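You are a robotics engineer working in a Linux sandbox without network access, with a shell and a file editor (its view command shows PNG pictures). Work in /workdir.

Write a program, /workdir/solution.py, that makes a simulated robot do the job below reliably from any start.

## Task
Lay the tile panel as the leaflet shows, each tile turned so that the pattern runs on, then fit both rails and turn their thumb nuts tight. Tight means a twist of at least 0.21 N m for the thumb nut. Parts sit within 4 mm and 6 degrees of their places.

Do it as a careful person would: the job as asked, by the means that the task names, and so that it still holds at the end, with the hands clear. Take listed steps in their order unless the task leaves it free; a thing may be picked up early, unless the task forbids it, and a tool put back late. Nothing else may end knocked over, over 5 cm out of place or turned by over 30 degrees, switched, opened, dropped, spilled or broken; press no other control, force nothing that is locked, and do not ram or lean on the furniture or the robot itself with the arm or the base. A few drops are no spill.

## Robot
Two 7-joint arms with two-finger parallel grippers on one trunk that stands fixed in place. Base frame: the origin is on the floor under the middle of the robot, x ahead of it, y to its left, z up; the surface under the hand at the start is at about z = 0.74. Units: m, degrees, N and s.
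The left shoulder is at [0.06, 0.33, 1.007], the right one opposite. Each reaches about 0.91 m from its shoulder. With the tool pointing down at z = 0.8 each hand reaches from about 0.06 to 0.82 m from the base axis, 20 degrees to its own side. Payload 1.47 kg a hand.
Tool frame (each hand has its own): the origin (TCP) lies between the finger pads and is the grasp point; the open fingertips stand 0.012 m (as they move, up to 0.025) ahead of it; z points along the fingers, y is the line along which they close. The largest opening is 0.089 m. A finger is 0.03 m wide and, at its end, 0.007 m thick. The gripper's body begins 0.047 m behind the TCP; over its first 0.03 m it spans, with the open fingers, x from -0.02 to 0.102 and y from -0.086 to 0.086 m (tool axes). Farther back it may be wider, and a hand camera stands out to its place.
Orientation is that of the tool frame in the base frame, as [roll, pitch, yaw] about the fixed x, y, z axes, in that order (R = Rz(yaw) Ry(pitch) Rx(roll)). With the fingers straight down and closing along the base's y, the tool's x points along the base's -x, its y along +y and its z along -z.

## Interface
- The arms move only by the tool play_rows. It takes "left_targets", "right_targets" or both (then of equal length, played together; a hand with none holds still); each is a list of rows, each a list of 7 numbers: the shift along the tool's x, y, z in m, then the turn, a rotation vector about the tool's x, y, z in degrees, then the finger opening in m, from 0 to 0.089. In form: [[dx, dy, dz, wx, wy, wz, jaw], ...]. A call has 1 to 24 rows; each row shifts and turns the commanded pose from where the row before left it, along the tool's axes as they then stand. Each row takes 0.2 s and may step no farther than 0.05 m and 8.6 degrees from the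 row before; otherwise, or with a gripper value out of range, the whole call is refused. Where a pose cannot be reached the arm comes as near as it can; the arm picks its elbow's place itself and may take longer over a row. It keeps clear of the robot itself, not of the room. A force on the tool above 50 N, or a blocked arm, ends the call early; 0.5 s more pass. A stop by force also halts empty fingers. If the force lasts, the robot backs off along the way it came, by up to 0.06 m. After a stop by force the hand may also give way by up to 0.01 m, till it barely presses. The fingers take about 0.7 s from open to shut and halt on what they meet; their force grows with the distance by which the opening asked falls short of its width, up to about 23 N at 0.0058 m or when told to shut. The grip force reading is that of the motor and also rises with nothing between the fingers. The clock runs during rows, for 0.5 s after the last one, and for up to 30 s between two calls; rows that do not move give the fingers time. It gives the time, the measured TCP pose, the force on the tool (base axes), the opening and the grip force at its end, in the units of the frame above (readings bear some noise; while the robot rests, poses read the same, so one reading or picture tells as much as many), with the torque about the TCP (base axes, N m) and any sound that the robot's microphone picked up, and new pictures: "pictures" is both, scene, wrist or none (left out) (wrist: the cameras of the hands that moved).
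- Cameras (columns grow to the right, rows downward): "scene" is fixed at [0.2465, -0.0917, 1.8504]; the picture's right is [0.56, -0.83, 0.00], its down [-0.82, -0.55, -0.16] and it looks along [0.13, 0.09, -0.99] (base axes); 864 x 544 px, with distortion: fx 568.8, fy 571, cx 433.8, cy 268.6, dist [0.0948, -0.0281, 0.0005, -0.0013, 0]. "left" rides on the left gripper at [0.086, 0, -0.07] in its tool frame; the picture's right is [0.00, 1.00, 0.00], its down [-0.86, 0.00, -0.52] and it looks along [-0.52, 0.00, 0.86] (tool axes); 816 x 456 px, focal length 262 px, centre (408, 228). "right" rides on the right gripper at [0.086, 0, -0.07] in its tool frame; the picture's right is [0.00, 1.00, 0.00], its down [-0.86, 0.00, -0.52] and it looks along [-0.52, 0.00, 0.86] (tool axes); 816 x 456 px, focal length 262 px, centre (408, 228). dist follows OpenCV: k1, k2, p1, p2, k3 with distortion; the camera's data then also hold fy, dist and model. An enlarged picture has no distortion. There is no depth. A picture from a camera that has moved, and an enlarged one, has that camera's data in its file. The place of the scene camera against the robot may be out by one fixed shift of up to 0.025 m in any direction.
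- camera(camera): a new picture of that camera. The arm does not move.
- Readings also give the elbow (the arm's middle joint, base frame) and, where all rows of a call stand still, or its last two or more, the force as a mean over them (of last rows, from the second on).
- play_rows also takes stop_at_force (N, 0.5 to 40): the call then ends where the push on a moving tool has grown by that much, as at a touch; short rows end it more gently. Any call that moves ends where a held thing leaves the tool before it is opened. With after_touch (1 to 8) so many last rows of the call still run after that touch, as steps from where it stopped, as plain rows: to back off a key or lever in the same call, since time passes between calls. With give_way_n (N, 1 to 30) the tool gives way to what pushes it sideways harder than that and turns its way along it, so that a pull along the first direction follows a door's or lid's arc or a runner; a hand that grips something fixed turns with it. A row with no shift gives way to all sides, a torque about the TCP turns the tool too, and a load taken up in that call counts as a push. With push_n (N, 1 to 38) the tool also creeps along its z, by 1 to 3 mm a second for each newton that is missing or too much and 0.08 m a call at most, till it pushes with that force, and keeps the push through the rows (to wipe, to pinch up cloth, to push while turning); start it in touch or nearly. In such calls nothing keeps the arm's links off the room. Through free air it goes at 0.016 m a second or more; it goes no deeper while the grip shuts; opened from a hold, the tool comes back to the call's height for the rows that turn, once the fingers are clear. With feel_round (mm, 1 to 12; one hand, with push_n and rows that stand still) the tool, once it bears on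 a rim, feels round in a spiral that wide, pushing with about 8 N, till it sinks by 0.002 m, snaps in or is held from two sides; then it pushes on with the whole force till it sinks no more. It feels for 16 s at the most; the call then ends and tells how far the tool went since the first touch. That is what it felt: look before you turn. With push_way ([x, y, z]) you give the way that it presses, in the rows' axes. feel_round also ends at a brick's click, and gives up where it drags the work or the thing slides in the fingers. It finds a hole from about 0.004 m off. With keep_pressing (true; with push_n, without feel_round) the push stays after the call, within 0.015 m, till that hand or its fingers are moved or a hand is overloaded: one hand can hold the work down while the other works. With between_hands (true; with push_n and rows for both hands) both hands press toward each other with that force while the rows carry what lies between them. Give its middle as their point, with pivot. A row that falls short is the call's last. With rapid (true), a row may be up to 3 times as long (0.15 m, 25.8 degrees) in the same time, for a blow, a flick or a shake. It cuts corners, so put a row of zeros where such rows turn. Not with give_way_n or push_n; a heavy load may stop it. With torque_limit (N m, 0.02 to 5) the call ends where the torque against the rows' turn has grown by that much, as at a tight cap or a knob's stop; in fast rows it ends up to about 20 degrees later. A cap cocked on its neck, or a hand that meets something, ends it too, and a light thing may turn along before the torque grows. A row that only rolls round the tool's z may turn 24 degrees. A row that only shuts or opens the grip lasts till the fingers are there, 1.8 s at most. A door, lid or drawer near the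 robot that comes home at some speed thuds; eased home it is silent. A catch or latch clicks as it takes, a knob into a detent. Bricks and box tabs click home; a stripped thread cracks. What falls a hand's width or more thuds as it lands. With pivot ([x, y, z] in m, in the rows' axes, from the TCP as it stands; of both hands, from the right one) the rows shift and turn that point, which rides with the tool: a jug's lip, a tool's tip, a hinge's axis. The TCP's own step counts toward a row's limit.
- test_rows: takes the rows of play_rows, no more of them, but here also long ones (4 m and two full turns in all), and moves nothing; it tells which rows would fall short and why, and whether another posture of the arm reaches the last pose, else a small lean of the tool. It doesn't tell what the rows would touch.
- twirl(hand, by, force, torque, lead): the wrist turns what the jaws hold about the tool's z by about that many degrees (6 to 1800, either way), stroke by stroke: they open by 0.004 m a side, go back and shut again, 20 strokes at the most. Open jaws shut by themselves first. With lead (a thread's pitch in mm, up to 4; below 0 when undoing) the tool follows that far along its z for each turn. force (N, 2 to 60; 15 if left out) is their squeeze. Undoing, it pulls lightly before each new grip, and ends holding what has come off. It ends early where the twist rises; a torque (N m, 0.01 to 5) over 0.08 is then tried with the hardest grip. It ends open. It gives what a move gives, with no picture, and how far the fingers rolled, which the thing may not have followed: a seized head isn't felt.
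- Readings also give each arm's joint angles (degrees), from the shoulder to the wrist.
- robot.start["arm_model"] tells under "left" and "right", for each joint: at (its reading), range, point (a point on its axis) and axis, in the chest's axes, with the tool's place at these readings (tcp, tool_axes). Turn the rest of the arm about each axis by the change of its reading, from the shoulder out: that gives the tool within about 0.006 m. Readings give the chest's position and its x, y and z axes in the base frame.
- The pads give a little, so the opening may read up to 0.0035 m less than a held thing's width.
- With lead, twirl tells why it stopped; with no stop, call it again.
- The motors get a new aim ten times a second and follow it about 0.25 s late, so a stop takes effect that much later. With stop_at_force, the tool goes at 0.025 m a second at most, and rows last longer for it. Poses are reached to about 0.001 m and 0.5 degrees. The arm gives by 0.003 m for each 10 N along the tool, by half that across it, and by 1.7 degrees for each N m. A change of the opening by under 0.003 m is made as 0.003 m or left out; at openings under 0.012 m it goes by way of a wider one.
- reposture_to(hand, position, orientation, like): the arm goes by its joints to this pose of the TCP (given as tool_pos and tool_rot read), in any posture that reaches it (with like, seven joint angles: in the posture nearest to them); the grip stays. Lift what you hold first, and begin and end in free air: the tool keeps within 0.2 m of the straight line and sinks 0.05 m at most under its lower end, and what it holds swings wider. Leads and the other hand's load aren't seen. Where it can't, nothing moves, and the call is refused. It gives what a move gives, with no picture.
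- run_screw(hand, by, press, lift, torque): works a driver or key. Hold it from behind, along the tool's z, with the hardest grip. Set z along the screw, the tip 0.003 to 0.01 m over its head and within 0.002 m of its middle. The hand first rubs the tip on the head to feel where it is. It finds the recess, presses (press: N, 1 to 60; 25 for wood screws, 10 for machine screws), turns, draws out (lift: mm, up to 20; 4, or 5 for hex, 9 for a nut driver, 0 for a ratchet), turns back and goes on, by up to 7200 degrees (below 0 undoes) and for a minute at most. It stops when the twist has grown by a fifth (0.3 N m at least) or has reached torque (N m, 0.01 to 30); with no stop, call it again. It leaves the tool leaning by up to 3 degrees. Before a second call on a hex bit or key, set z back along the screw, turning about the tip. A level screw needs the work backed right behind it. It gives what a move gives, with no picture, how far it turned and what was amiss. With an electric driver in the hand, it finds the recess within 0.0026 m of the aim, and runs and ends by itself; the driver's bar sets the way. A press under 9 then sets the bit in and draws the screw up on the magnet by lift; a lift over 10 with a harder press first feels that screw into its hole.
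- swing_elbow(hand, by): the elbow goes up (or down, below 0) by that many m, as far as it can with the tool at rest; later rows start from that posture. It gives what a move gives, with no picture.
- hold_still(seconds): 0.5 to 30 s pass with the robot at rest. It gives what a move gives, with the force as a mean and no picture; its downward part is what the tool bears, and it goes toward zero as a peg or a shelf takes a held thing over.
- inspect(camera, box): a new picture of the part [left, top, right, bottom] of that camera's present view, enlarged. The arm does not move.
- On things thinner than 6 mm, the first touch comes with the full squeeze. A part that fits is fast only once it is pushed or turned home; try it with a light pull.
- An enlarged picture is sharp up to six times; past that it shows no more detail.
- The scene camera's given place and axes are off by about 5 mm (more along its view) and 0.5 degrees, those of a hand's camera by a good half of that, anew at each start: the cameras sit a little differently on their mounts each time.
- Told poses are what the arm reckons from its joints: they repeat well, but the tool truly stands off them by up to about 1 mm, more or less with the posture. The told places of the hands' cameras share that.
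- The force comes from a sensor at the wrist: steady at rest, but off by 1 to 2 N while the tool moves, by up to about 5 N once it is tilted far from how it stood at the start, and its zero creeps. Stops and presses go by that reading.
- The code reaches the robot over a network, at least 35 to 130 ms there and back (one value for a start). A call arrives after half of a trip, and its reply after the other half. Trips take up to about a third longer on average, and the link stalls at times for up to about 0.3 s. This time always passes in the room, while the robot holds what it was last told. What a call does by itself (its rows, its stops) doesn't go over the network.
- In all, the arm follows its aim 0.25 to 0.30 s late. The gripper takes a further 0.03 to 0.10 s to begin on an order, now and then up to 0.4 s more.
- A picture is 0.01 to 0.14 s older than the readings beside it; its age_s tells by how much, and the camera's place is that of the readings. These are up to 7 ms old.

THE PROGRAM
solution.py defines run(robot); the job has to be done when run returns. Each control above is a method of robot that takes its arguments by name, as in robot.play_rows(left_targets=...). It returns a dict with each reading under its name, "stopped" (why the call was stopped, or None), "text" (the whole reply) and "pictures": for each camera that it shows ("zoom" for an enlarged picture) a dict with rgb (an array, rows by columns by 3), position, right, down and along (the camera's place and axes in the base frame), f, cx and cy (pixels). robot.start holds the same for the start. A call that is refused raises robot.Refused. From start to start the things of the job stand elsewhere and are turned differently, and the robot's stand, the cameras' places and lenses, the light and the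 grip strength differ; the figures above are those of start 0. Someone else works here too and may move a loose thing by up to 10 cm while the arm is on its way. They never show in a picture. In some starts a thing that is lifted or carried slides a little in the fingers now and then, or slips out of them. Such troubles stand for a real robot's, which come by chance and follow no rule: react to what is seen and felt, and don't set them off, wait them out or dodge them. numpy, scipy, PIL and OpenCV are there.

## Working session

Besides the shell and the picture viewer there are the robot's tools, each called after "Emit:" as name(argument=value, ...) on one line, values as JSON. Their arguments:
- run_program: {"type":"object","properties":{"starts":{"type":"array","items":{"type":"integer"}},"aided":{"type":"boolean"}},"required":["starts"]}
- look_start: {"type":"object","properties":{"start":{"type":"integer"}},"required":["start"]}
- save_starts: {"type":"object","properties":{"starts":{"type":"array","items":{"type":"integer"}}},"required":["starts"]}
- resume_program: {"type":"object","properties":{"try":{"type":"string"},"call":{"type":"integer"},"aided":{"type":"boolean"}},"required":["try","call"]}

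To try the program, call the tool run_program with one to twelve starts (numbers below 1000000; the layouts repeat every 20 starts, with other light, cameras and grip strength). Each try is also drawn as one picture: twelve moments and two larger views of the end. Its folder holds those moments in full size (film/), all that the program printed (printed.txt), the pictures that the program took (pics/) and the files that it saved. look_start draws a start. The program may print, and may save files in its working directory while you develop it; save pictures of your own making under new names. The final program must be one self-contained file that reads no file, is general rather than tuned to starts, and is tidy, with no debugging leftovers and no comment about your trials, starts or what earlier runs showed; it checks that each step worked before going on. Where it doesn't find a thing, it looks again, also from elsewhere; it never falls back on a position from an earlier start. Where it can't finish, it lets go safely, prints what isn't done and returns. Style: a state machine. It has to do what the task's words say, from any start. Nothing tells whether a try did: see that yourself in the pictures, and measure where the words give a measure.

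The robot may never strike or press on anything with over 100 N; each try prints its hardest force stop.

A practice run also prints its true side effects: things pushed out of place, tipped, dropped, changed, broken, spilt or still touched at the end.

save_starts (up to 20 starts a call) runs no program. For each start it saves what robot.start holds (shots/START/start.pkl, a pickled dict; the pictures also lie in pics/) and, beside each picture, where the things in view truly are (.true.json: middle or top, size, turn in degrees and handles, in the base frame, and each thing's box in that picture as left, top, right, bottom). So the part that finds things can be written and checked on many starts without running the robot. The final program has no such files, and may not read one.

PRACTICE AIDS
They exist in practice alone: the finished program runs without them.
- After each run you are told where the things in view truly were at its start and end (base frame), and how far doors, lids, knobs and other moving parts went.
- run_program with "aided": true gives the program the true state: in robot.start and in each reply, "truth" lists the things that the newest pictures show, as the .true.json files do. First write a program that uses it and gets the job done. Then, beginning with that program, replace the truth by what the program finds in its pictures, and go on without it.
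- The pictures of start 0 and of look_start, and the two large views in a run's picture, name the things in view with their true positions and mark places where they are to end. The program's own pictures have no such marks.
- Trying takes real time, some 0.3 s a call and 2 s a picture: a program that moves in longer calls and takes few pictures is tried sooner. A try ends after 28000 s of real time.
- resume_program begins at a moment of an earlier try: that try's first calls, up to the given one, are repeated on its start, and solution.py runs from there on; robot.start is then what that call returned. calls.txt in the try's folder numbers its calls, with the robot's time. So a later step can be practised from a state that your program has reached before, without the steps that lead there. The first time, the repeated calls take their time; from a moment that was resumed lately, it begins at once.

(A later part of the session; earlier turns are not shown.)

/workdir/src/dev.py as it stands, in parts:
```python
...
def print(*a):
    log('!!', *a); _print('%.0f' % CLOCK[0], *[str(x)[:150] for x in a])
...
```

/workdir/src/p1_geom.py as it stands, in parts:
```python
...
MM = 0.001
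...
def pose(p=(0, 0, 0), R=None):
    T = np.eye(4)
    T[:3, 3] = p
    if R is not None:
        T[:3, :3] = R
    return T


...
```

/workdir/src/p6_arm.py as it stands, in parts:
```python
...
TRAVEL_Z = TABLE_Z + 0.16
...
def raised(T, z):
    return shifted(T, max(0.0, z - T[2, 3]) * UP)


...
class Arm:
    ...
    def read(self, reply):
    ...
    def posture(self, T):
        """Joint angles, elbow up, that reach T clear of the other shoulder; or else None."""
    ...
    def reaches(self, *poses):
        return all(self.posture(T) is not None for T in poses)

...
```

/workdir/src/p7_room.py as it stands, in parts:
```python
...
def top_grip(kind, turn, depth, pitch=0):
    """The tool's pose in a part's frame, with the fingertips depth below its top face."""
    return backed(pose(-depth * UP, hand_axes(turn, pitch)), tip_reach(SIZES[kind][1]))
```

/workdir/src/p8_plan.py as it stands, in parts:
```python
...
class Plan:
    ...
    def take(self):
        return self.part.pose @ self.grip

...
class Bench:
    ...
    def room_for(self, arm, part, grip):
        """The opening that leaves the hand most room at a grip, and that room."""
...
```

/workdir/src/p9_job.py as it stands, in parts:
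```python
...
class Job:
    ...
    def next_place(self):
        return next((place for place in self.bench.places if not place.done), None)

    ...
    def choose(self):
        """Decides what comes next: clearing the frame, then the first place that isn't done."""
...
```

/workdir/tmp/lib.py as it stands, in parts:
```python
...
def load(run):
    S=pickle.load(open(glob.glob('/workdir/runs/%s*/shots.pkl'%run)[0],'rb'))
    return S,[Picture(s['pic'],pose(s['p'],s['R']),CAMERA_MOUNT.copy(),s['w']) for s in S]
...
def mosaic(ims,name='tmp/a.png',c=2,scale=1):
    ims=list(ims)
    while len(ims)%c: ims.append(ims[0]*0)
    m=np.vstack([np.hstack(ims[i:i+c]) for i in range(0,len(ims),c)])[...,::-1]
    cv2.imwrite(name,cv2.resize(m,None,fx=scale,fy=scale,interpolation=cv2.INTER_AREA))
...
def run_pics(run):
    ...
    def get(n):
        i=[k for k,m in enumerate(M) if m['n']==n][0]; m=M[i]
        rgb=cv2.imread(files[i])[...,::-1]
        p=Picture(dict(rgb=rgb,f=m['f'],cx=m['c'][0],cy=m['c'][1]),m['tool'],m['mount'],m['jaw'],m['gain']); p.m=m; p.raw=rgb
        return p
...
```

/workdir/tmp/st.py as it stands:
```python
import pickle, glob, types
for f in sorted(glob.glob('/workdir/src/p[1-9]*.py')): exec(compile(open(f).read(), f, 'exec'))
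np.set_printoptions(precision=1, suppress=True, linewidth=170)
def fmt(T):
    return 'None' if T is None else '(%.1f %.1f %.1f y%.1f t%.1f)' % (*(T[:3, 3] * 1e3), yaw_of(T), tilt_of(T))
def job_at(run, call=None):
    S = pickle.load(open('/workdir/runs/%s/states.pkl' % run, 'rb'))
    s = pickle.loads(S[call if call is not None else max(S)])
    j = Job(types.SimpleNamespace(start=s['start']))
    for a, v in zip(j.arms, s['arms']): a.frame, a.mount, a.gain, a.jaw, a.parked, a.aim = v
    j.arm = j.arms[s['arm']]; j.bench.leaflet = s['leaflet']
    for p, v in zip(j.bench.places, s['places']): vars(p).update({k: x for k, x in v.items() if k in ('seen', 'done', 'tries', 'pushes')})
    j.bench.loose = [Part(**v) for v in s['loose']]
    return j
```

```bash
cd /workdir && echo S22; awk '$1>838 && $1<945' runs/019_start22/log.txt | grep -v "#[0-9]* \(grasp\|carry\|measure\|inspect\)" | cut -c1-230; echo S27; awk '$1>715 && $1<905' runs/019_start27/log.txt | grep -v "#[0-9]* \(grasp\|carry\|measure\|inspect\)" | cut -c1-200; grep -m1 loose runs/019_start27/log.txt;  grep -m1 leaflet runs/019_start27/log.txt
```

```text
S22
 839.2   panel 15:-0.5,-0.5,-0.1 16:0.3,-0.4,0.2 loose 3
 839.2 plan left rail (670.1 241.7 762.0 y92.4 t0.0) -> the near rail grip (0.0 0.0 20.9 y0.0 t0.0) open 37 cost 14.0 gap None
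 839.2 #546 approach right
 849.0   seen (670.4 242.4 761.3 y92.3 t0.2)  open 37
 851.9    feel ok off [-0.  0. -0.] F [0.7 0.  0.2]
 859.2 #556 fit_rail left
 859.2   in hand (-0.06 0.35 -1.11 | 0.02 -0.16 -0.30) w 21.1 
 863.0    feel HIT off [ 0.1 -0.8 -0.5] F [ 0.6  0.3 -0.3]
 865.4 #561 press_rail left
 871.0    feel HIT off [0.7 0.1 4.1] F [0.5 0.3 0.7]
 877.9    feel HIT off [-0.2 -0.2  4.1] F [0.7 0.2 0.3]
 884.4   panel 15:-0.6,-0.6,-0.1 16:0.2,-0.5,0.2 17:None loose 2
 884.4 !! Setback in press_rail: the rail does not lie flat on its posts
 884.4 #575 recover left
 888.5   panel 15:-0.7,-0.6,-0.1 16:0.2,-0.6,0.1 17:None loose 2
 888.5 #579 search left
 892.4   loose nut(704, -363) nut(557, 363)
 892.4 #582 search left
 900.1   loose nut(704, -363) nut(557, 363)
 900.1 #587 search right
 907.5   loose nut(704, -363) nut(554, 363)
 907.5 #592 search left
 916.1   loose nut(554, 363) nut(705, -368)
 916.1 #597 search right
 922.5   loose nut(705, -368) nut(413, 34) nut(558, 361)
 922.5 plan left nut (414.0 34.2 783.0 y0.0 t0.0) -> aside (488.6 149.9 771.0 y0.0 t0.0) grip (0.0 0.0 16.3 y0.0 t0.0) open 34 cost 24.9 gap None
 922.5 #602 examine_nut left
 933.2 !! Setback in examine_nut: no nut is where one seemed to be
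 933.2 #609 recover left
 941.7   panel 15:-0.3,-0.5,-0.1 16:0.4,-0.4,0.2 17:None loose 2
 941.7 #616 search left
S27
 718.0    feel ok off [ 0.5 -0.1  0. ] F [0.4 0.2 0.1]
 720.3    feel ok off [-0.1 -0.1 -0.1] F [-0.2  0.1  0.4]
 722.0 #460 check_tile left
 729.6   panel 13:-0.9,0.2,0.3 loose 6
 729.6 #464 adjust_tile left
 729.6 plan left blue (560.0 155.1 767.8 y179.7 t0.0) -> the blue tile in row 4, column 3 grip (0.0 0.0 11.1 y0.0 t0.0) open 66 cost 13.0 gap 1
 729.6 #464 approach left
 737.7   seen (560.4 155.6 767.8 y179.8 t0.0)  open 66
 740.9    feel ok off [-0.2 -0.2 -0.1] F [0.  0.1 0.2]
 747.9 #472 lay_tile left
 747.9   in hand (-0.74 0.29 0.14 | -0.07 -0.04 0.03) w 50.0 
 751.2    feel ok off [ 0.3  0.8 -0.5] F [-0.1  0.1 -0.4]
 752.5    feel ok off [-0.3  0.3 -0.7] F [ 0.2 -0.1 -0.6]
 753.8    feel HIT off [-0.3  0.   0.9] F [ 0.1 -0.2  0.3]
 756.3 #479 push_tile left
 761.4    feel ok off [0.1 0.4 0. ] F [ 0.6 -0.1  0.2]
 763.7    feel ok off [ 0.6  0.5 -0.4] F [ 0.3 -0.7  0.1]
 765.3 #485 check_tile left
 772.8   panel 14:-1.2,0.4,-0.2 loose 5
 772.8 #489 adjust_tile left
 772.8 plan left red (252.6 -230.5 764.3 y-3.4 t24.3) -> the red tile in row 4, column 4 grip (0.0 4.8 17.1 y-90.0 t12.0) open 66 cost 24.7 gap 0
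 772.8 #489 approach left
 772.8 !! Setback in approach: it found no way there; nothing moved
 772.8 #490 recover left
 778.0   panel  loose 5
 778.0 plan right red (252.6 -230.5 764.3 y-3.4 t24.3) -> the red tile in row 4, column 4 grip (0.0 9.4 15.6 y90.0 t24.0) open 57 cost 26.0 gap 0
 778.0 #494 approach left
 788.1 !! Setback in approach: the part is no longer where it was
 788.1 #499 recover right
 799.9   panel  loose 5
 799.9 #506 search right
 810.5   loose rai(571, -324) nut(500, -424) rai(466, 389) red(253, -231) red(251, -249) nut(288, 365)
 810.5 plan left red (251.1 -249.1 763.5 y-92.3 t23.6) -> the red tile in row 4, column 4 grip (0.0 9.4 15.6 y90.0 t24.0) open 66 cost 38.8 gap 0
 810.5 #511 approach left
 816.5   seen (251.9 -230.8 764.6 y-2.2 t23.7)  open 57
 816.5 plan left red (251.9 -230.8 764.6 y-2.2 t23.7) -> the red tile in row 4, column 4 grip (9.4 0.0 14.1 y0.0 t24.0) open 66 cost 28.7 gap 1
 816.5 #514 approach left
 820.8   seen (252.1 -230.9 764.5 y-2.3 t23.7)  open 66
 824.0    feel ok off [ 0.4 -0.1 -0.5] F [0.1 0.  0.2]
 834.2 #524 lay_tile left
 834.2   in hand (-0.35 0.15 -0.34 | -0.17 -0.01 -0.11) w 50.0 
 837.1    feel ok off [-0.1 -0.3 -0.9] F [ 0.1  0.4 -0.7]
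 838.4    feel ok off [-0.3  0.4 -0.3] F [ 0.2 -0.2 -0.9]
 840.3    feel HIT off [ 0.2 -0.7  1.4] F [0.1 0.3 0.4]
 842.8 #531 push_tile left
 848.3    feel ok off [-0.  -0.2 -0.4] F [0.2 0.2 0.4]
 850.6    feel ok off [-0.6 -0.8 -0.6] F [ 0.2 -0.3 -0.4]
 852.2 #537 check_tile left
 859.5   panel 0:0.5,0.5,0.0 1:0.3,0.4,-0.1 2:0.0,0.3,0.2 3:-0.6,-1.8,-0.4 4:0.8,0.4,-0.4 5:0.1,0.4,0.3 6:0.1,-0.0,-0.0 7:-0.7,0.1,-0.2 8:0.1,-0.2,-0.6 9:-0.0,-0.0,-0.5 10:-0.3,-0.0,-0.1 11:-0.4,-0.1,
 859.5 #541 adjust_tile left
 859.5 plan right rail (571.9 -324.4 761.3 y73.0 t0.0) -> the right rail grip (0.0 0.0 20.9 y0.0 t0.0) open 37 cost 11.2 gap None
 859.5 #541 approach left
 867.8   seen (571.3 -323.4 761.9 y72.9 t0.3)  open 37
 870.9    feel ok off [-0.   0.5 -0.3] F [ 0.1  0.1 -0.3]
 876.7 #551 fit_rail right
 876.7   in hand (-0.40 -0.21 -0.16 | 0.02 0.22 0.01) w 20.8 
 880.6    feel ok off [-0.   0.1 -0.2] F [-0.3 -0.2 -0.6]
 883.1 #556 press_rail right
 889.0    feel HIT off [ 0.2 -0.4  3.9] F [0.3 0.  0.3]
 896.1    feel HIT off [0.2 0.5 3.8] F [-0.1 -0.3  1. ]
 901.5   panel 15:-1.5,-1.3,0.2 16:0.3,-0.9,0.1 loose 3
 901.5 #570 search right
 121.9   loose red(419, -453) red(252, -230) blu(387, -332) blu(305, -333) blu(384, -217) ora(469, -245) ora(334, -404) ora(469, -333) rai(571, -324) nut(500, -424) red(305, 233) red(460, 222) blu(387, 233) blu(388, 321) blu(560, 155) blu(553, 251) blu(251, 137) ora(387, 145) rai(466, 389) nut(289, 364)
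 106.1   leaflet (645.2 46.9 739.8 y-10.0 t0.0)
```

```bash
cd /workdir && cat > tmp/m.py <<'EOF'
exec(open('/workdir/tmp/lib.py').read())
# usage: m.py run:n run:n ...
ims=[]
for a in sys.argv[1:]:
    r,n=a.split(':'); M,get=run_pics(r); k=min(m['n'] for m in M if m['n']>=int(n)); print(r,k); ims.append(get(k).raw)
c=2 if len(ims)<=4 else 3
mosaic(ims,'tmp/a.png',min(c,len(ims)),0.8 if c==2 else 0.6)
EOF
grep -n "266\.\|26[0-5]\.[0-9]" runs/019_start0/log.txt | cut -c1-200; grep -B8 -A3 "doesn't sit" runs/019_start26/log.txt | cut -c1-200;  grep -B12 "a finger came" runs/019_start24/log.txt | cut -c1-200; python tmp/m.py 019_start22:572 019_start22:580 019_start27:496 019_start27:567
```

```text
72: 262.7 #165 lay_tile right
73: 262.7 #165 measure_grip right
74: 262.7   in hand (-0.62 -0.19 0.30 | -0.38 -0.30 -0.15) w 50.0 
75: 266.1    feel HIT off [ 0.1 -0.   1.9] F [0.6 0.  0.4]
76: 266.1 !! Setback in lay_tile: the tile came down on something
77: 266.1 #168 recover right
 862.0 plan right red (444.0 -416.3 767.6 y72.6 t23.8) -> the red tile in row 4, column 4 grip (4.8 0.0 17.1 y0.0 t12.0) open 66 cost 35.1 gap 1
 862.0 #512 approach left
 872.2   seen (443.9 -415.1 770.4 y72.8 t20.2)  open 57
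 872.2 #517 grasp right
 875.8    feel ok off [ 0.4  0.4 -0.4] F [-0.5 -0.4  0.2]
 877.7 #520 carry right
 883.6 #522 lay_tile right
 883.6 #522 measure_grip right
 883.6 !! Setback in lay_tile: the part doesn't sit in the fingers as it should
 883.6 #523 recover right
 897.5    feel HIT off [ 0.5 -0.2 21.9] F [-0.6 -0.5  0.5]
 903.9 #532 inspect right
 321.2    feel ok off [-0.1 -0.  -0.5] F [-0.3  0.   0.4]
 322.6 #204 carry left
 325.7    #206 stopped: stopped in row 6 (left hand): the held thing left the tool; the commanded pose is now the measured one
 325.7 !! Setback in carry: the left arm did not arrive: stopped in row 6 (left hand): the held thing left the tool; the commanded pose is now the measured one
 325.7 #206 recover left
 330.7 #210 inspect left
 334.5   panel 3:-0.4,0.8,0.1 loose 15
 334.5 plan left blue (443.6 256.9 766.9 y6.6 t0.0) -> the blue tile in row 2, column 1 grip (0.0 0.0 11.1 y180.0 t0.0) open 66 cost 11.0 gap 0
 334.5 #213 approach left
 343.7   seen (444.4 257.1 766.9 y6.6 t0.0)  open 66
 343.7 #216 grasp left
 346.1    feel HIT off [ 0.4  0.1 22.3] F [-0.9  0.4  1.8]
 346.1 !! Setback in grasp: a finger came down on something
019_start22 575
019_start22 582
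019_start27 499
019_start27 570
```

View /workdir/tmp/a.png

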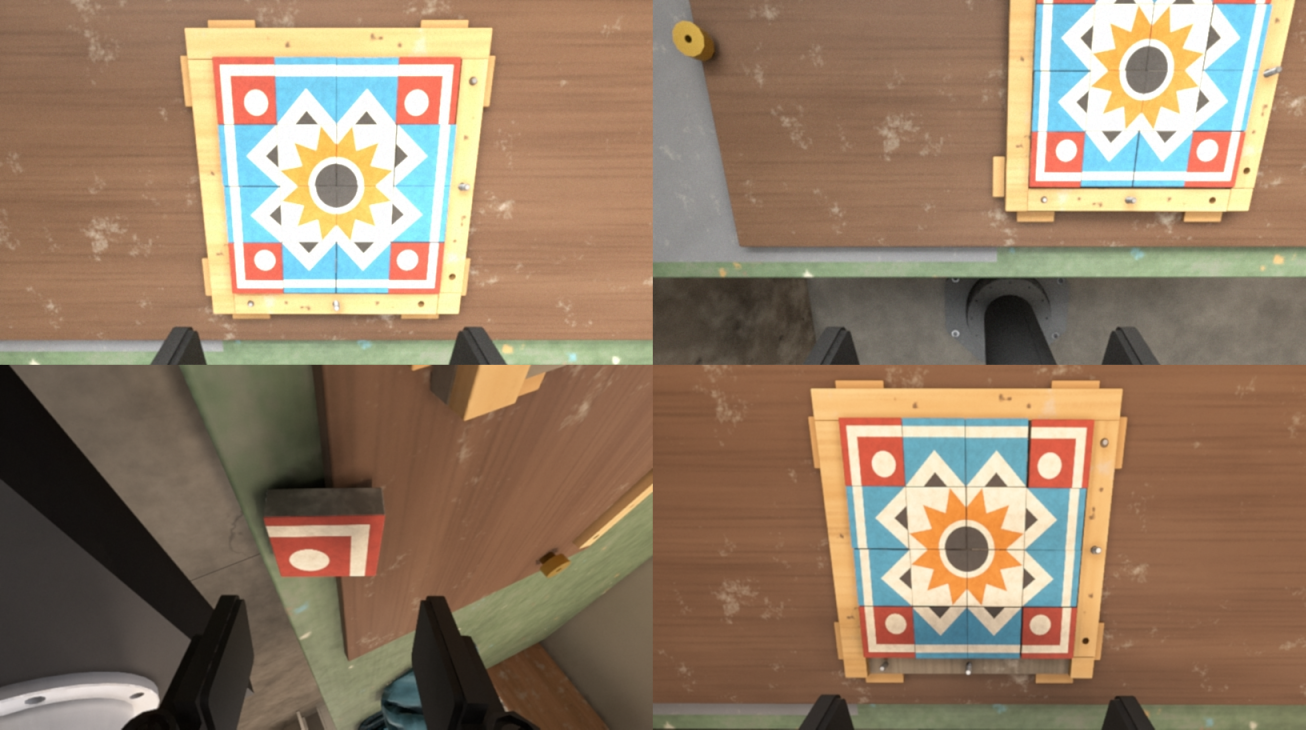

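```bash
cd /workdir && python tmp/m.py 019_start26:515 019_start26:523 019_start24:214 019_start24:211 019_start27:508 019_start3:620; awk '$1>905 && $1<981' runs/019_start3/log.txt | cut -c1-220; cat > tmp/t9.py <<'EOF'
exec(open('/workdir/tmp/st.py').read())
j = job_at('019_start27', 570); place = j.next_place()
for p in j.bench.loose: print(p.kind, fmt(p.pose), p.pose[:3,2])
p=[p for p in j.bench.loose if p.kind=='rail'][0]
for arm in j.arms:
    for turn in (0,180): print(arm.side, j.bench.room_for(arm,p,top_grip('rail',turn,4.5*MM)), arm.reaches(p.pose@top_grip('rail',turn,4.5*MM)))
S=pickle.load(open('/workdir/runs/019_start3/states.pkl','rb')); print(sorted(S)[-5:])
for k in sorted(S)[-3:]:
    j = job_at('019_start3', k); j.choose(); pl=j.plan
    if pl: print(k, pl.take[:3,2], pl.take[:3,0], [np.degrees(pl.arm.posture(T)).round() for T in (raised(pl.hover,TRAVEL_Z),pl.take,pl.put)])
EOF
python tmp/t9.py
```

```text
019_start26 517
019_start26 523
019_start24 216
019_start24 213
019_start27 511
019_start3 621
 906.7    feel HIT off [-0.4  0.2  4. ] F [-0.4  0.9  1.4]
 907.7 #588 inspect left
 912.9   panel 15:-0.2,-1.4,0.0 16:0.3,-0.6,-0.1 17:-0.6,-0.3,0.2 loose 1
 912.9 plan left nut (245.1 521.2 758.5 y0.0 t0.0) -> the right nut grip (0.0 0.0 16.3 y0.0 t0.0) open 38 cost 10.2 gap None
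 912.9 #592 examine_nut left
 923.5 plan left nut (239.0 518.6 752.4 y178.6 t90.0) -> aside (388.4 383.6 772.0 y90.0 t20.0) grip (-15.8 0.0 4.6 y180.0 t45.0) open 39 cost 18.9 gap None
 923.5 #599 approach left
 934.1   seen (239.6 518.5 750.9 y179.0 t89.1)  open 43
 934.1 plan left nut (239.6 518.5 750.9 y179.0 t89.1) -> aside (388.4 383.4 772.0 y90.0 t19.1) grip (-19.9 -0.0 3.5 y-180.0 t44.1) open 39 cost 27.5 gap None
 934.1 #603 approach left
 941.2 !! Setback in approach: the left arm did not arrive: it fell short
 941.2 #606 recover left
 948.4 plan left nut (250.9 516.4 758.5 y0.0 t0.0) -> the right nut grip (0.0 0.0 19.8 y-30.0 t0.0) open 43 cost 14.1 gap None
 948.4 #610 examine_nut left
 958.3 plan left nut (239.1 518.9 752.9 y178.5 t89.5) -> aside (388.4 377.5 771.9 y-90.0 t14.5) grip (-14.7 0.0 6.1 y180.0 t39.5) open 39 cost 26.6 gap None
 958.3 #617 approach left
 970.0   seen (239.6 518.5 751.7 y179.0 t89.1)  open 43
 970.0 #621 grasp left
 973.1    feel ok off [ 0.1 -0.2  0.5] F [0.3 0.5 1.1]
 974.5 #624 carry left
 977.0 !! Setback in carry: the left arm did not arrive: it fell short
 977.0 #626 recover left
 979.4 !! Setback in recover: the left arm did not arrive: it fell short
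 979.4 #628 recover left
nut (500.6 -424.7 770.3 y0.0 t0.0) [0. 0. 1.]
rail (466.8 389.5 749.8 y-1.7 t0.0) [-0.  0.  1.]
nut (288.7 365.5 770.8 y0.0 t0.0) [0. 0. 1.]
left (0.028, np.float64(-0.0018749065217905092)) True
left (0.028, np.float64(-0.0018749065217905092)) False
right (0.028, np.float64(-0.0019206580713159171)) False
right (0.028, np.float64(-0.0019206580713159171)) False
[592, 599, 603, 610, 617]
603 [ 0.7 -0.  -0.7] [ 0.7 -0.   0.7] [array([ -93.,  -54.,   -0.,  177.,   49.,   69., -117.]), array([ -72.,   -9.,   -0.,  174.,   91.,   43., -158.]), array([  5.,  -0.,   0., 154., -44.,  37., -47.])]
610 [ 0.  0. -1.] [ 0.9 -0.5  0. ] [array([-44., -38.,   0., 161.,   0.,  57., -74.]), array([-44., -15.,   0., 170.,   0.,  25., -74.]), array([ 43.,  19.,   0., 120.,   0.,  41.,  13.])]
617 [ 0.8 -0.  -0.6] [ 0.6 -0.   0.8] [array([-100.,  -48.,   -0.,  176.,   51.,   74., -126.]), array([ -80.,   -4.,   -0.,  173.,   89.,   49., -165.]), array([  4.,   0.,   0., 154., -45.,  37., -47.])]
```

View /workdir/tmp/a.png

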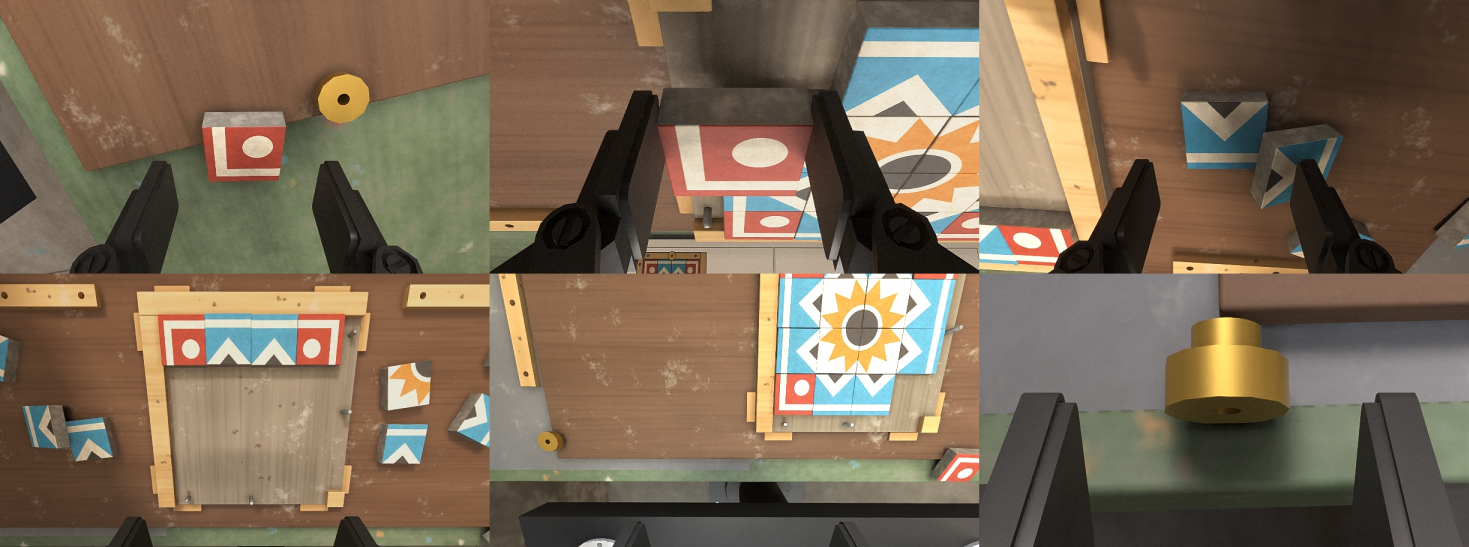

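```bash
cd /workdir && wc -l src/*.py && cat build.sh && cat src/p1_geom.py src/p2_fit.py
```

```text
  134 src/dev.py
  114 src/p1_geom.py
  252 src/p2_fit.py
  109 src/p3_tile.py
   51 src/p4_frame.py
  199 src/p5_parts.py
  203 src/p6_arm.py
  115 src/p7_room.py
  239 src/p8_plan.py
  493 src/p9_job.py
 1909 total
#!/bin/sh
cd /workdir
if [ "$1" = final ]; then cat src/p[1-9]*.py > solution.py; else cat src/p[1-9]*.py src/dev.py > solution.py; fi
python -c "exec(open('/workdir/solution.py').read().replace(\"open('log.txt', 'w')\",\"open('/dev/null','w')\"))" && wc -l solution.py
"""Lays the tile panel row by row, fits both rails and turns both thumb nuts tight.

Lengths are in metres and angles in degrees unless a name says otherwise.  A pose is a
4 x 4 matrix.  The panel's frame has its origin on the plate, in the middle of the tile
field, x toward the far fixed rail and y toward the left one.  Every loose part has its
origin in the middle of its top face, with z out of that face.
"""
import copy
import itertools
from dataclasses import dataclass

import cv2
import numpy as np
from scipy.spatial.transform import Rotation

MM = 0.001
TABLE_Z = 0.74
BOARD_H, PLATE_H = 12 * MM, 12 * MM
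BOARD_HALF = (0.165, 0.42)
FIELD = 101.5 * MM                    # half the width of the tile field
BAR_W, BAR_H = 22 * MM, 10 * MM       # the fixed rails and the corner block
PLATE = FIELD + BAR_W
POST_LINE, PIN_AT = 112.7 * MM, 85 * MM
STUD_H, PIN_H = 22 * MM, 13 * MM
TILE, TILE_H = 50 * MM, 16 * MM
RAIL_L, RAIL_W, RAIL_H, RAIL_BORE = 202 * MM, 21 * MM, 10 * MM, 3.5 * MM
NUT_R, NUT_DISC, NUT_H, NUT_BOSS, NUT_BORE = 14 * MM, 11 * MM, 19 * MM, 8 * MM, 3.2 * MM
NUT_FLATS = 27 * MM
NUT_LEAD = 1 * MM
NUT_AIM, NUT_TIGHT = 0.3, 0.26        # N m: what a nut is turned to, and has to stand afterward
LEAFLET_HALF = (0.21, 0.21)           # half its width, and its height; it leans by 45 degrees
JAW_OPEN = 0.089
FINGER = 13.3 * MM                    # a finger's thickness behind its thin end
COLOURS = ("red", "blue", "orange")


# ---------------------------------------------------------------- geometry

def rotv(v):
    return cv2.Rodrigues(np.asarray(v, float).reshape(3, 1))[0]


def logr(R):
    return Rotation.from_matrix(R).as_rotvec()


def rz(deg):
    return rotv([0, 0, np.radians(deg)])


def ry(deg):
    return rotv([0, np.radians(deg), 0])


def pose(p=(0, 0, 0), R=None):
    T = np.eye(4)
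    T[:3, 3] = p
    if R is not None:
        T[:3, :3] = R
    return T


def inv(T):
    return pose(-T[:3, :3].T @ T[:3, 3], T[:3, :3].T)


def apply(T, P):
    return np.asarray(P, float) @ T[:3, :3].T + T[:3, 3]


def shifted(T, d):
    return pose(T[:3, 3] + d, T[:3, :3])


def nudged(T, x):
    """T moved by x[:3] and turned by x[3:6] (radians), both along its own axes."""
    return T @ pose(x[:3], rotv(x[3:6]))


def yaw_of(T):
    return np.degrees(np.arctan2(T[1, 0] - T[0, 1], T[0, 0] + T[1, 1]))


def tilt_of(T):
    return np.degrees(np.arccos(np.clip(T[2, 2], -1, 1)))


def turn_between(A, B):
    return np.degrees(np.linalg.norm(logr(A[:3, :3].T @ B[:3, :3])))


def apart(A, B):
    return np.linalg.norm(A[:2, 3] - B[:2, 3])


def unit(v):
    return v / np.maximum(np.linalg.norm(v, axis=-1, keepdims=True), 1e-12)


def wrap(deg, period=360):
    return (deg + period / 2) % period - period / 2


def grid(*axes):
    return np.stack(np.meshgrid(*axes, indexing="ij"), -1).reshape(-1, len(axes))


UP = np.array([0.0, 0.0, 1.0])
FLIP = np.diag([1.0, -1.0, -1.0])     # a tool that points down, its camera toward +x


def hand_axes(heading, lean=0.0):
    """A downward tool with its camera toward heading; lean raises the camera's side."""
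    return rz(heading) @ ry(-lean) @ FLIP


# ---------------------------------------------------------------- pictures and edge fitting

CAMERA_MOUNT = pose([0.086, 0, -0.07], ry(-31.14) @ rz(90))
LEVEL = dict(lift=0.05 * MM, lean=0.05)     # a fit that keeps a pose's height and tilt


class Picture:
    """A hand camera's picture with the pose of the tool that took it."""

    def __init__(self, shot, tool, mount, jaw, gain=1.0):
        self.f, self.centre = shot["f"], np.array([shot["cx"], shot["cy"]])
        rgb = np.asarray(shot["rgb"])
        self.rgb = cv2.GaussianBlur(rgb.astype(np.float32), (0, 0), 0.7) * gain
        self.size = np.array(rgb.shape[1::-1])
        self.tool, self.mount, self.jaw = tool, mount, jaw
        self.blurs = {}

    def blurred(self, sigma):
        if sigma not in self.blurs:
            self.blurs[sigma] = cv2.GaussianBlur(self.rgb, (0, 0), sigma)
        return self.blurs[sigma]

    @property
    def camera(self):
        return self.tool @ self.mount

    def project(self, P, camera=None):
        C = apply(inv(self.camera if camera is None else camera), P)
        return self.f * C[..., :2] / np.maximum(C[..., 2:], 1e-3) + self.centre - 0.5

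    def on_plane(self, uv, z):
        ray = np.append((np.asarray(uv) + 0.5 - self.centre) / self.f, 1)
        ray, eye = self.camera[:3, :3] @ ray, self.camera[:3, 3]
        return eye + ray * (z - eye[2]) / ray[2]

    def shows(self, P, margin=3):
        """Which points lie in the picture and are not behind a finger."""
        uv = self.project(P)
        inside = np.all((uv > margin) & (uv < self.size - 1 - margin), -1)
        eye = self.mount[:3, 3]
        ray = apply(inv(self.tool), P) - eye
        for x in (0.016, 0.0, -0.016):
            share = (x - eye[0]) / np.minimum(ray[..., 0], -1e-9)
            hit = eye + ray * share[..., None]
            back = tip_reach(self.jaw) + 1.5 * MM - hit[..., 2]
            out = np.abs(hit[..., 1]) - self.jaw / 2
            wide = np.where(back < 0.018, 0.009, 0.016 + 0.6 * np.maximum(back - 0.035, 0))
            inner = np.where(back < 0.045, -1.5 * MM, -0.03)
            inside &= ~((share < 1) & (back > 0) & (out > inner) & (out < wide))
        return inside

    def sample(self, uv, image=None):
        image = self.rgb if image is None else image
        flat = np.float32(uv).reshape(-1, uv.shape[-2], 2)
        out = cv2.remap(image, flat, None, cv2.INTER_LINEAR, borderMode=cv2.BORDER_REPLICATE)
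        return out.reshape(uv.shape[:-1] + image.shape[2:])

    def scale_at(self, p):
        """Pixels for one metre at the point p."""
        return self.f / np.linalg.norm(self.camera[:3, 3] - p)


def tip_reach(jaw):
    """How far the fingertips stand ahead of the TCP at an opening."""
    return np.interp(jaw, [0, 0.015, 0.027, 0.05, 0.06, 0.07, 0.08, 0.089],
                     [0.0249, 0.0255, 0.0253, 0.0231, 0.0213, 0.0189, 0.0158, 0.0124])


def edge(a, b, tone, step):
    """Rows of (point, direction, tone) along a to b; the tone is stronger on the left."""
    a, b = (np.append(p, 0.0)[:3] for p in (a, b))
    n = max(1, int(np.linalg.norm(b - a) / step))
    t = (np.arange(n) + 1) / (n + 1)
    return np.hstack([a + t[:, None] * (b - a), np.tile(np.r_[unit(b - a), tone], (n, 1))])


def chain(points, tone, step):
    return np.vstack([edge(a, b, tone, step) for a, b in zip(points, points[1:])])


def arc(centre, radius, tone, n, first=0, last=360):
    """Like edge, anticlockwise round a centre; the tone is stronger inside."""
    a = np.radians(first + (last - first) * (np.arange(n) + 0.5) / n)
    out = np.c_[np.cos(a), np.sin(a), 0 * a]
    return np.hstack([np.append(centre, 0.0)[:3] + radius * out, np.cross(UP, out),
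                      np.tile(tone, (n, 1))])


def find_edges(pic, T, edges, reach):
    """Searches across each model edge for its step in the picture.

    Returns the model points, the picture's normals, the pixels found and their weights.
    """
    P = apply(T, edges[:, :3])
    scale = pic.scale_at(T[:3, 3])
    keep = pic.shows(P)
    edges, P = edges[keep], P[keep]
    edges[edges[:, 6:9].sum(1) < 0, 3:9] *= -1
    if len(P) == 0:
        return np.zeros((0, 3)), np.zeros((0, 2)), np.zeros((0, 2)), np.zeros(0)
    uv = pic.project(P)
    along = unit(pic.project(P + 1e-4 * edges[:, 3:6] @ T[:3, :3].T) - uv)
    left = np.c_[along[:, 1], -along[:, 0]]
    span = max(reach * scale, 2.0)
    step = max(0.5, span / 24)
    s = np.arange(-np.ceil(span / step) - 3, np.ceil(span / step) + 4) * step
    line = uv[:, None] + s[None, :, None] * left[:, None]
    side = max(1.0, 0.4 * MM * scale) * along[:, None]
    colours = sum(pic.sample(line + k * side) for k in (-1, 0, 1)) / 3
    tone = np.einsum("nsc,nc->ns", colours, edges[:, 6:9])
    rise = tone[:, 4:] + tone[:, 3:-1] - tone[:, 1:-3] - tone[:, :-4]
    s = s[2:-2]
    k = 1 + np.argmax((rise * (1 - 0.4 * (s / s[-1]) ** 2))[:, 1:-1], 1)
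    lo, peak, hi = (rise[np.arange(len(k)), k + j] for j in (-1, 0, 1))
    fine = np.clip(0.5 * (lo - hi) / np.minimum(lo - 2 * peak + hi, -1e-6), -1, 1)
    weight = np.clip(peak / max(0.6 * np.percentile(peak, 75), 6.0), 0, 1) ** 2
    return edges[:, :3], left, uv + (s[k] + fine * step)[:, None] * left, weight


def least_squares(residuals, x, slack, weight, width):
    """Robust Gauss-Newton; slack is how far each unknown is expected to stray from zero."""
    for _ in range(3):
        r = residuals(x)
        J = np.stack([(residuals(x + 1e-6 * e) - r) / 1e-6 for e in np.eye(len(x))], 1)
        w = weight / (1 + (r / width) ** 2) ** 2 / width ** 2
        H = J.T @ (J * w[:, None]) + np.diag(1 / slack ** 2)
        x = x - np.linalg.solve(H, J.T @ (w * r) + x / slack ** 2)
    return x


def fit_pose(pics, model, T, reaches, shift=0.01, lift=0.01, lean=20.0, turn=20.0, mount=None):
    """Moves the pose T until the edges of model(eye) lie on the steps in the pictures.

    The bright side of every edge may bloom by one common width, which is fitted as well.
    With mount (slack in metres and degrees), the camera's seat on the hand is fitted too.
    Returns the pose, the share of the model's edges that agree, and the camera's seat.
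    """
    slack = [shift, shift, lift, *np.radians([*np.broadcast_to(lean, 2), turn]), 0.3]
    if mount:
        slack += [mount[0]] * 3 + [np.radians(mount[1])] * 3
    x = np.zeros(len(slack))
    seat = pics[0].mount.copy()

    def seat_at(x):
        return nudged(seat, x[7:]) if mount else seat

    def residuals(x):
        at, mounted = nudged(T, x), seat_at(x)
        return np.concatenate([
            np.sum(n * (pic.project(apply(at, P), pic.tool @ (mounted if mount else pic.mount))
                        - uv), 1) + x[6] for pic, (P, n, uv, _) in zip(pics, found)])

    for reach in reaches:
        at = nudged(T, x)
        if mount:
            for pic in pics:
                pic.mount = seat_at(x)
        found = [find_edges(pic, at, model(apply(inv(at), pic.camera[:3, 3])), reach)
                 for pic in pics]
        weight = np.concatenate([f[3] for f in found])
        if len(weight) < 12:
            return T, 0.0, seat
        scale = np.concatenate([np.full(len(f[3]), pic.scale_at(at[:3, 3]))
                                for pic, f in zip(pics, found)])
        x = least_squares(residuals, x, np.array(slack), weight,
                          np.maximum(0.45 * reach * scale, 0.7))
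    near = np.abs(residuals(x)) < np.maximum(0.45 * reaches[-1] * scale, 0.7)
    return nudged(T, x), float(np.mean(near & (weight > 0.1))), seat_at(x)


class Look:
    """Points on a thing and their colours; a shaded look ignores soft shadows across it."""

    def __init__(self, points, colours, blur, shaded=False):
        self.points, self.blur = points, blur
        x, y = points[:, :2].T / np.abs(points).max()
        trends = [np.tile(channel, len(x)) for channel in np.eye(3)]
        if shaded:
            trends += [np.repeat(t, 3) for t in (x, y, x * x, x * y, y * y)]
        self.trends = np.linalg.qr(np.array(trends).T)[0]
        self.wanted = self.pattern(np.reshape(colours, (1, -1)))[0]

    def pattern(self, colours):
        tones = np.log(colours + 20.0)
        return unit(tones - tones @ self.trends @ self.trends.T)

    def match(self, pic, poses):
        """The correlation with the picture, for each of a stack of poses."""
        sigma = max(0.5, self.blur * pic.scale_at(poses[:, :3, 3].mean(0)))
        image, out = pic.blurred(round(2 * sigma) / 2), []
        for part in np.array_split(poses, 1 + len(poses) // 2000):
            P = self.points @ part[:, :3, :3].transpose(0, 2, 1) + part[:, None, :3, 3]
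            seen = pic.sample(pic.project(P), image)
            out.append(self.pattern(seen.reshape(len(part), -1)) @ self.wanted)
        return np.concatenate(out)


def variants(T, shifts, turns):
    """T under every one of the shifts and rotation vectors (degrees), along its own axes."""
    out = np.tile(np.eye(4), (len(shifts), len(turns), 1, 1))
    out[:, :, :3, 3] = np.asarray(shifts)[:, None]
    out[:, :, :3, :3] = Rotation.from_rotvec(turns, degrees=True).as_matrix()
    return T @ out.reshape(-1, 4, 4)


def climb(pic, look, T, shift, turn, free=(1, 1, 0, 0, 0, 1)):
    """Pattern search along the free axes for the pose near T that matches a look best."""
    steps = np.diag(free)[np.flatnonzero(free)] * np.repeat([shift, np.radians(turn)], 3)
    steps = np.vstack([np.zeros(6), steps, -steps])
    for size in (1, 0.5):
        for _ in range(12):
            tries = np.array([nudged(T, size * step) for step in steps])
            scores = look.match(pic, tries)
            T = tries[np.argmax(scores)]
            if np.argmax(scores) == 0:
                break
    return T, scores.max()


def search(pic, look, mask, z, step, turns, least):
    """Yields poses on the plane z, near the mask's pixels, that resemble a look: best first."""
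    points = grid(*[np.arange(-0.4, 0.4, step)] * 2, [0]) + [*pic.camera[:2, 3], z]
    points = points[pic.shows(points)]
    if len(points):
        points = points[pic.sample(pic.project(points)[:, None], np.uint8(mask))[:, 0] > 0]
    if len(points) == 0:
        return
    tries = variants(pose(), points[::1 + len(points) // 2500], grid([0], [0], turns))
    scores = look.match(pic, tries)
    for _ in range(24):
        if scores.max() < least:
            return
        T = tries[np.argmax(scores)]
        scores[np.linalg.norm(tries[:, :3, 3] - T[:3, 3], axis=1) < 0.02] = 0
        yield T


def support(frame, p):
    """The height of the plate, the board or the table, whichever lies under the point p."""
    local = np.abs(apply(inv(frame), p)[:2])
    return frame[2, 3] - PLATE_H * (local.max() > PLATE) - BOARD_H * np.any(local > BOARD_HALF)


def resting(pic, T, frame, height):
    """T moved along the line of sight till a part of that height lies flat on its support."""
    for z in frame[2, 3] - np.array([0, PLATE_H, PLATE_H + BOARD_H]):
        p = pic.on_plane(pic.project(T[:3, 3]), z + height)
        if abs(support(frame, p) - z) < MM:
            return pose(p, rz(yaw_of(T)))
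    return None
```

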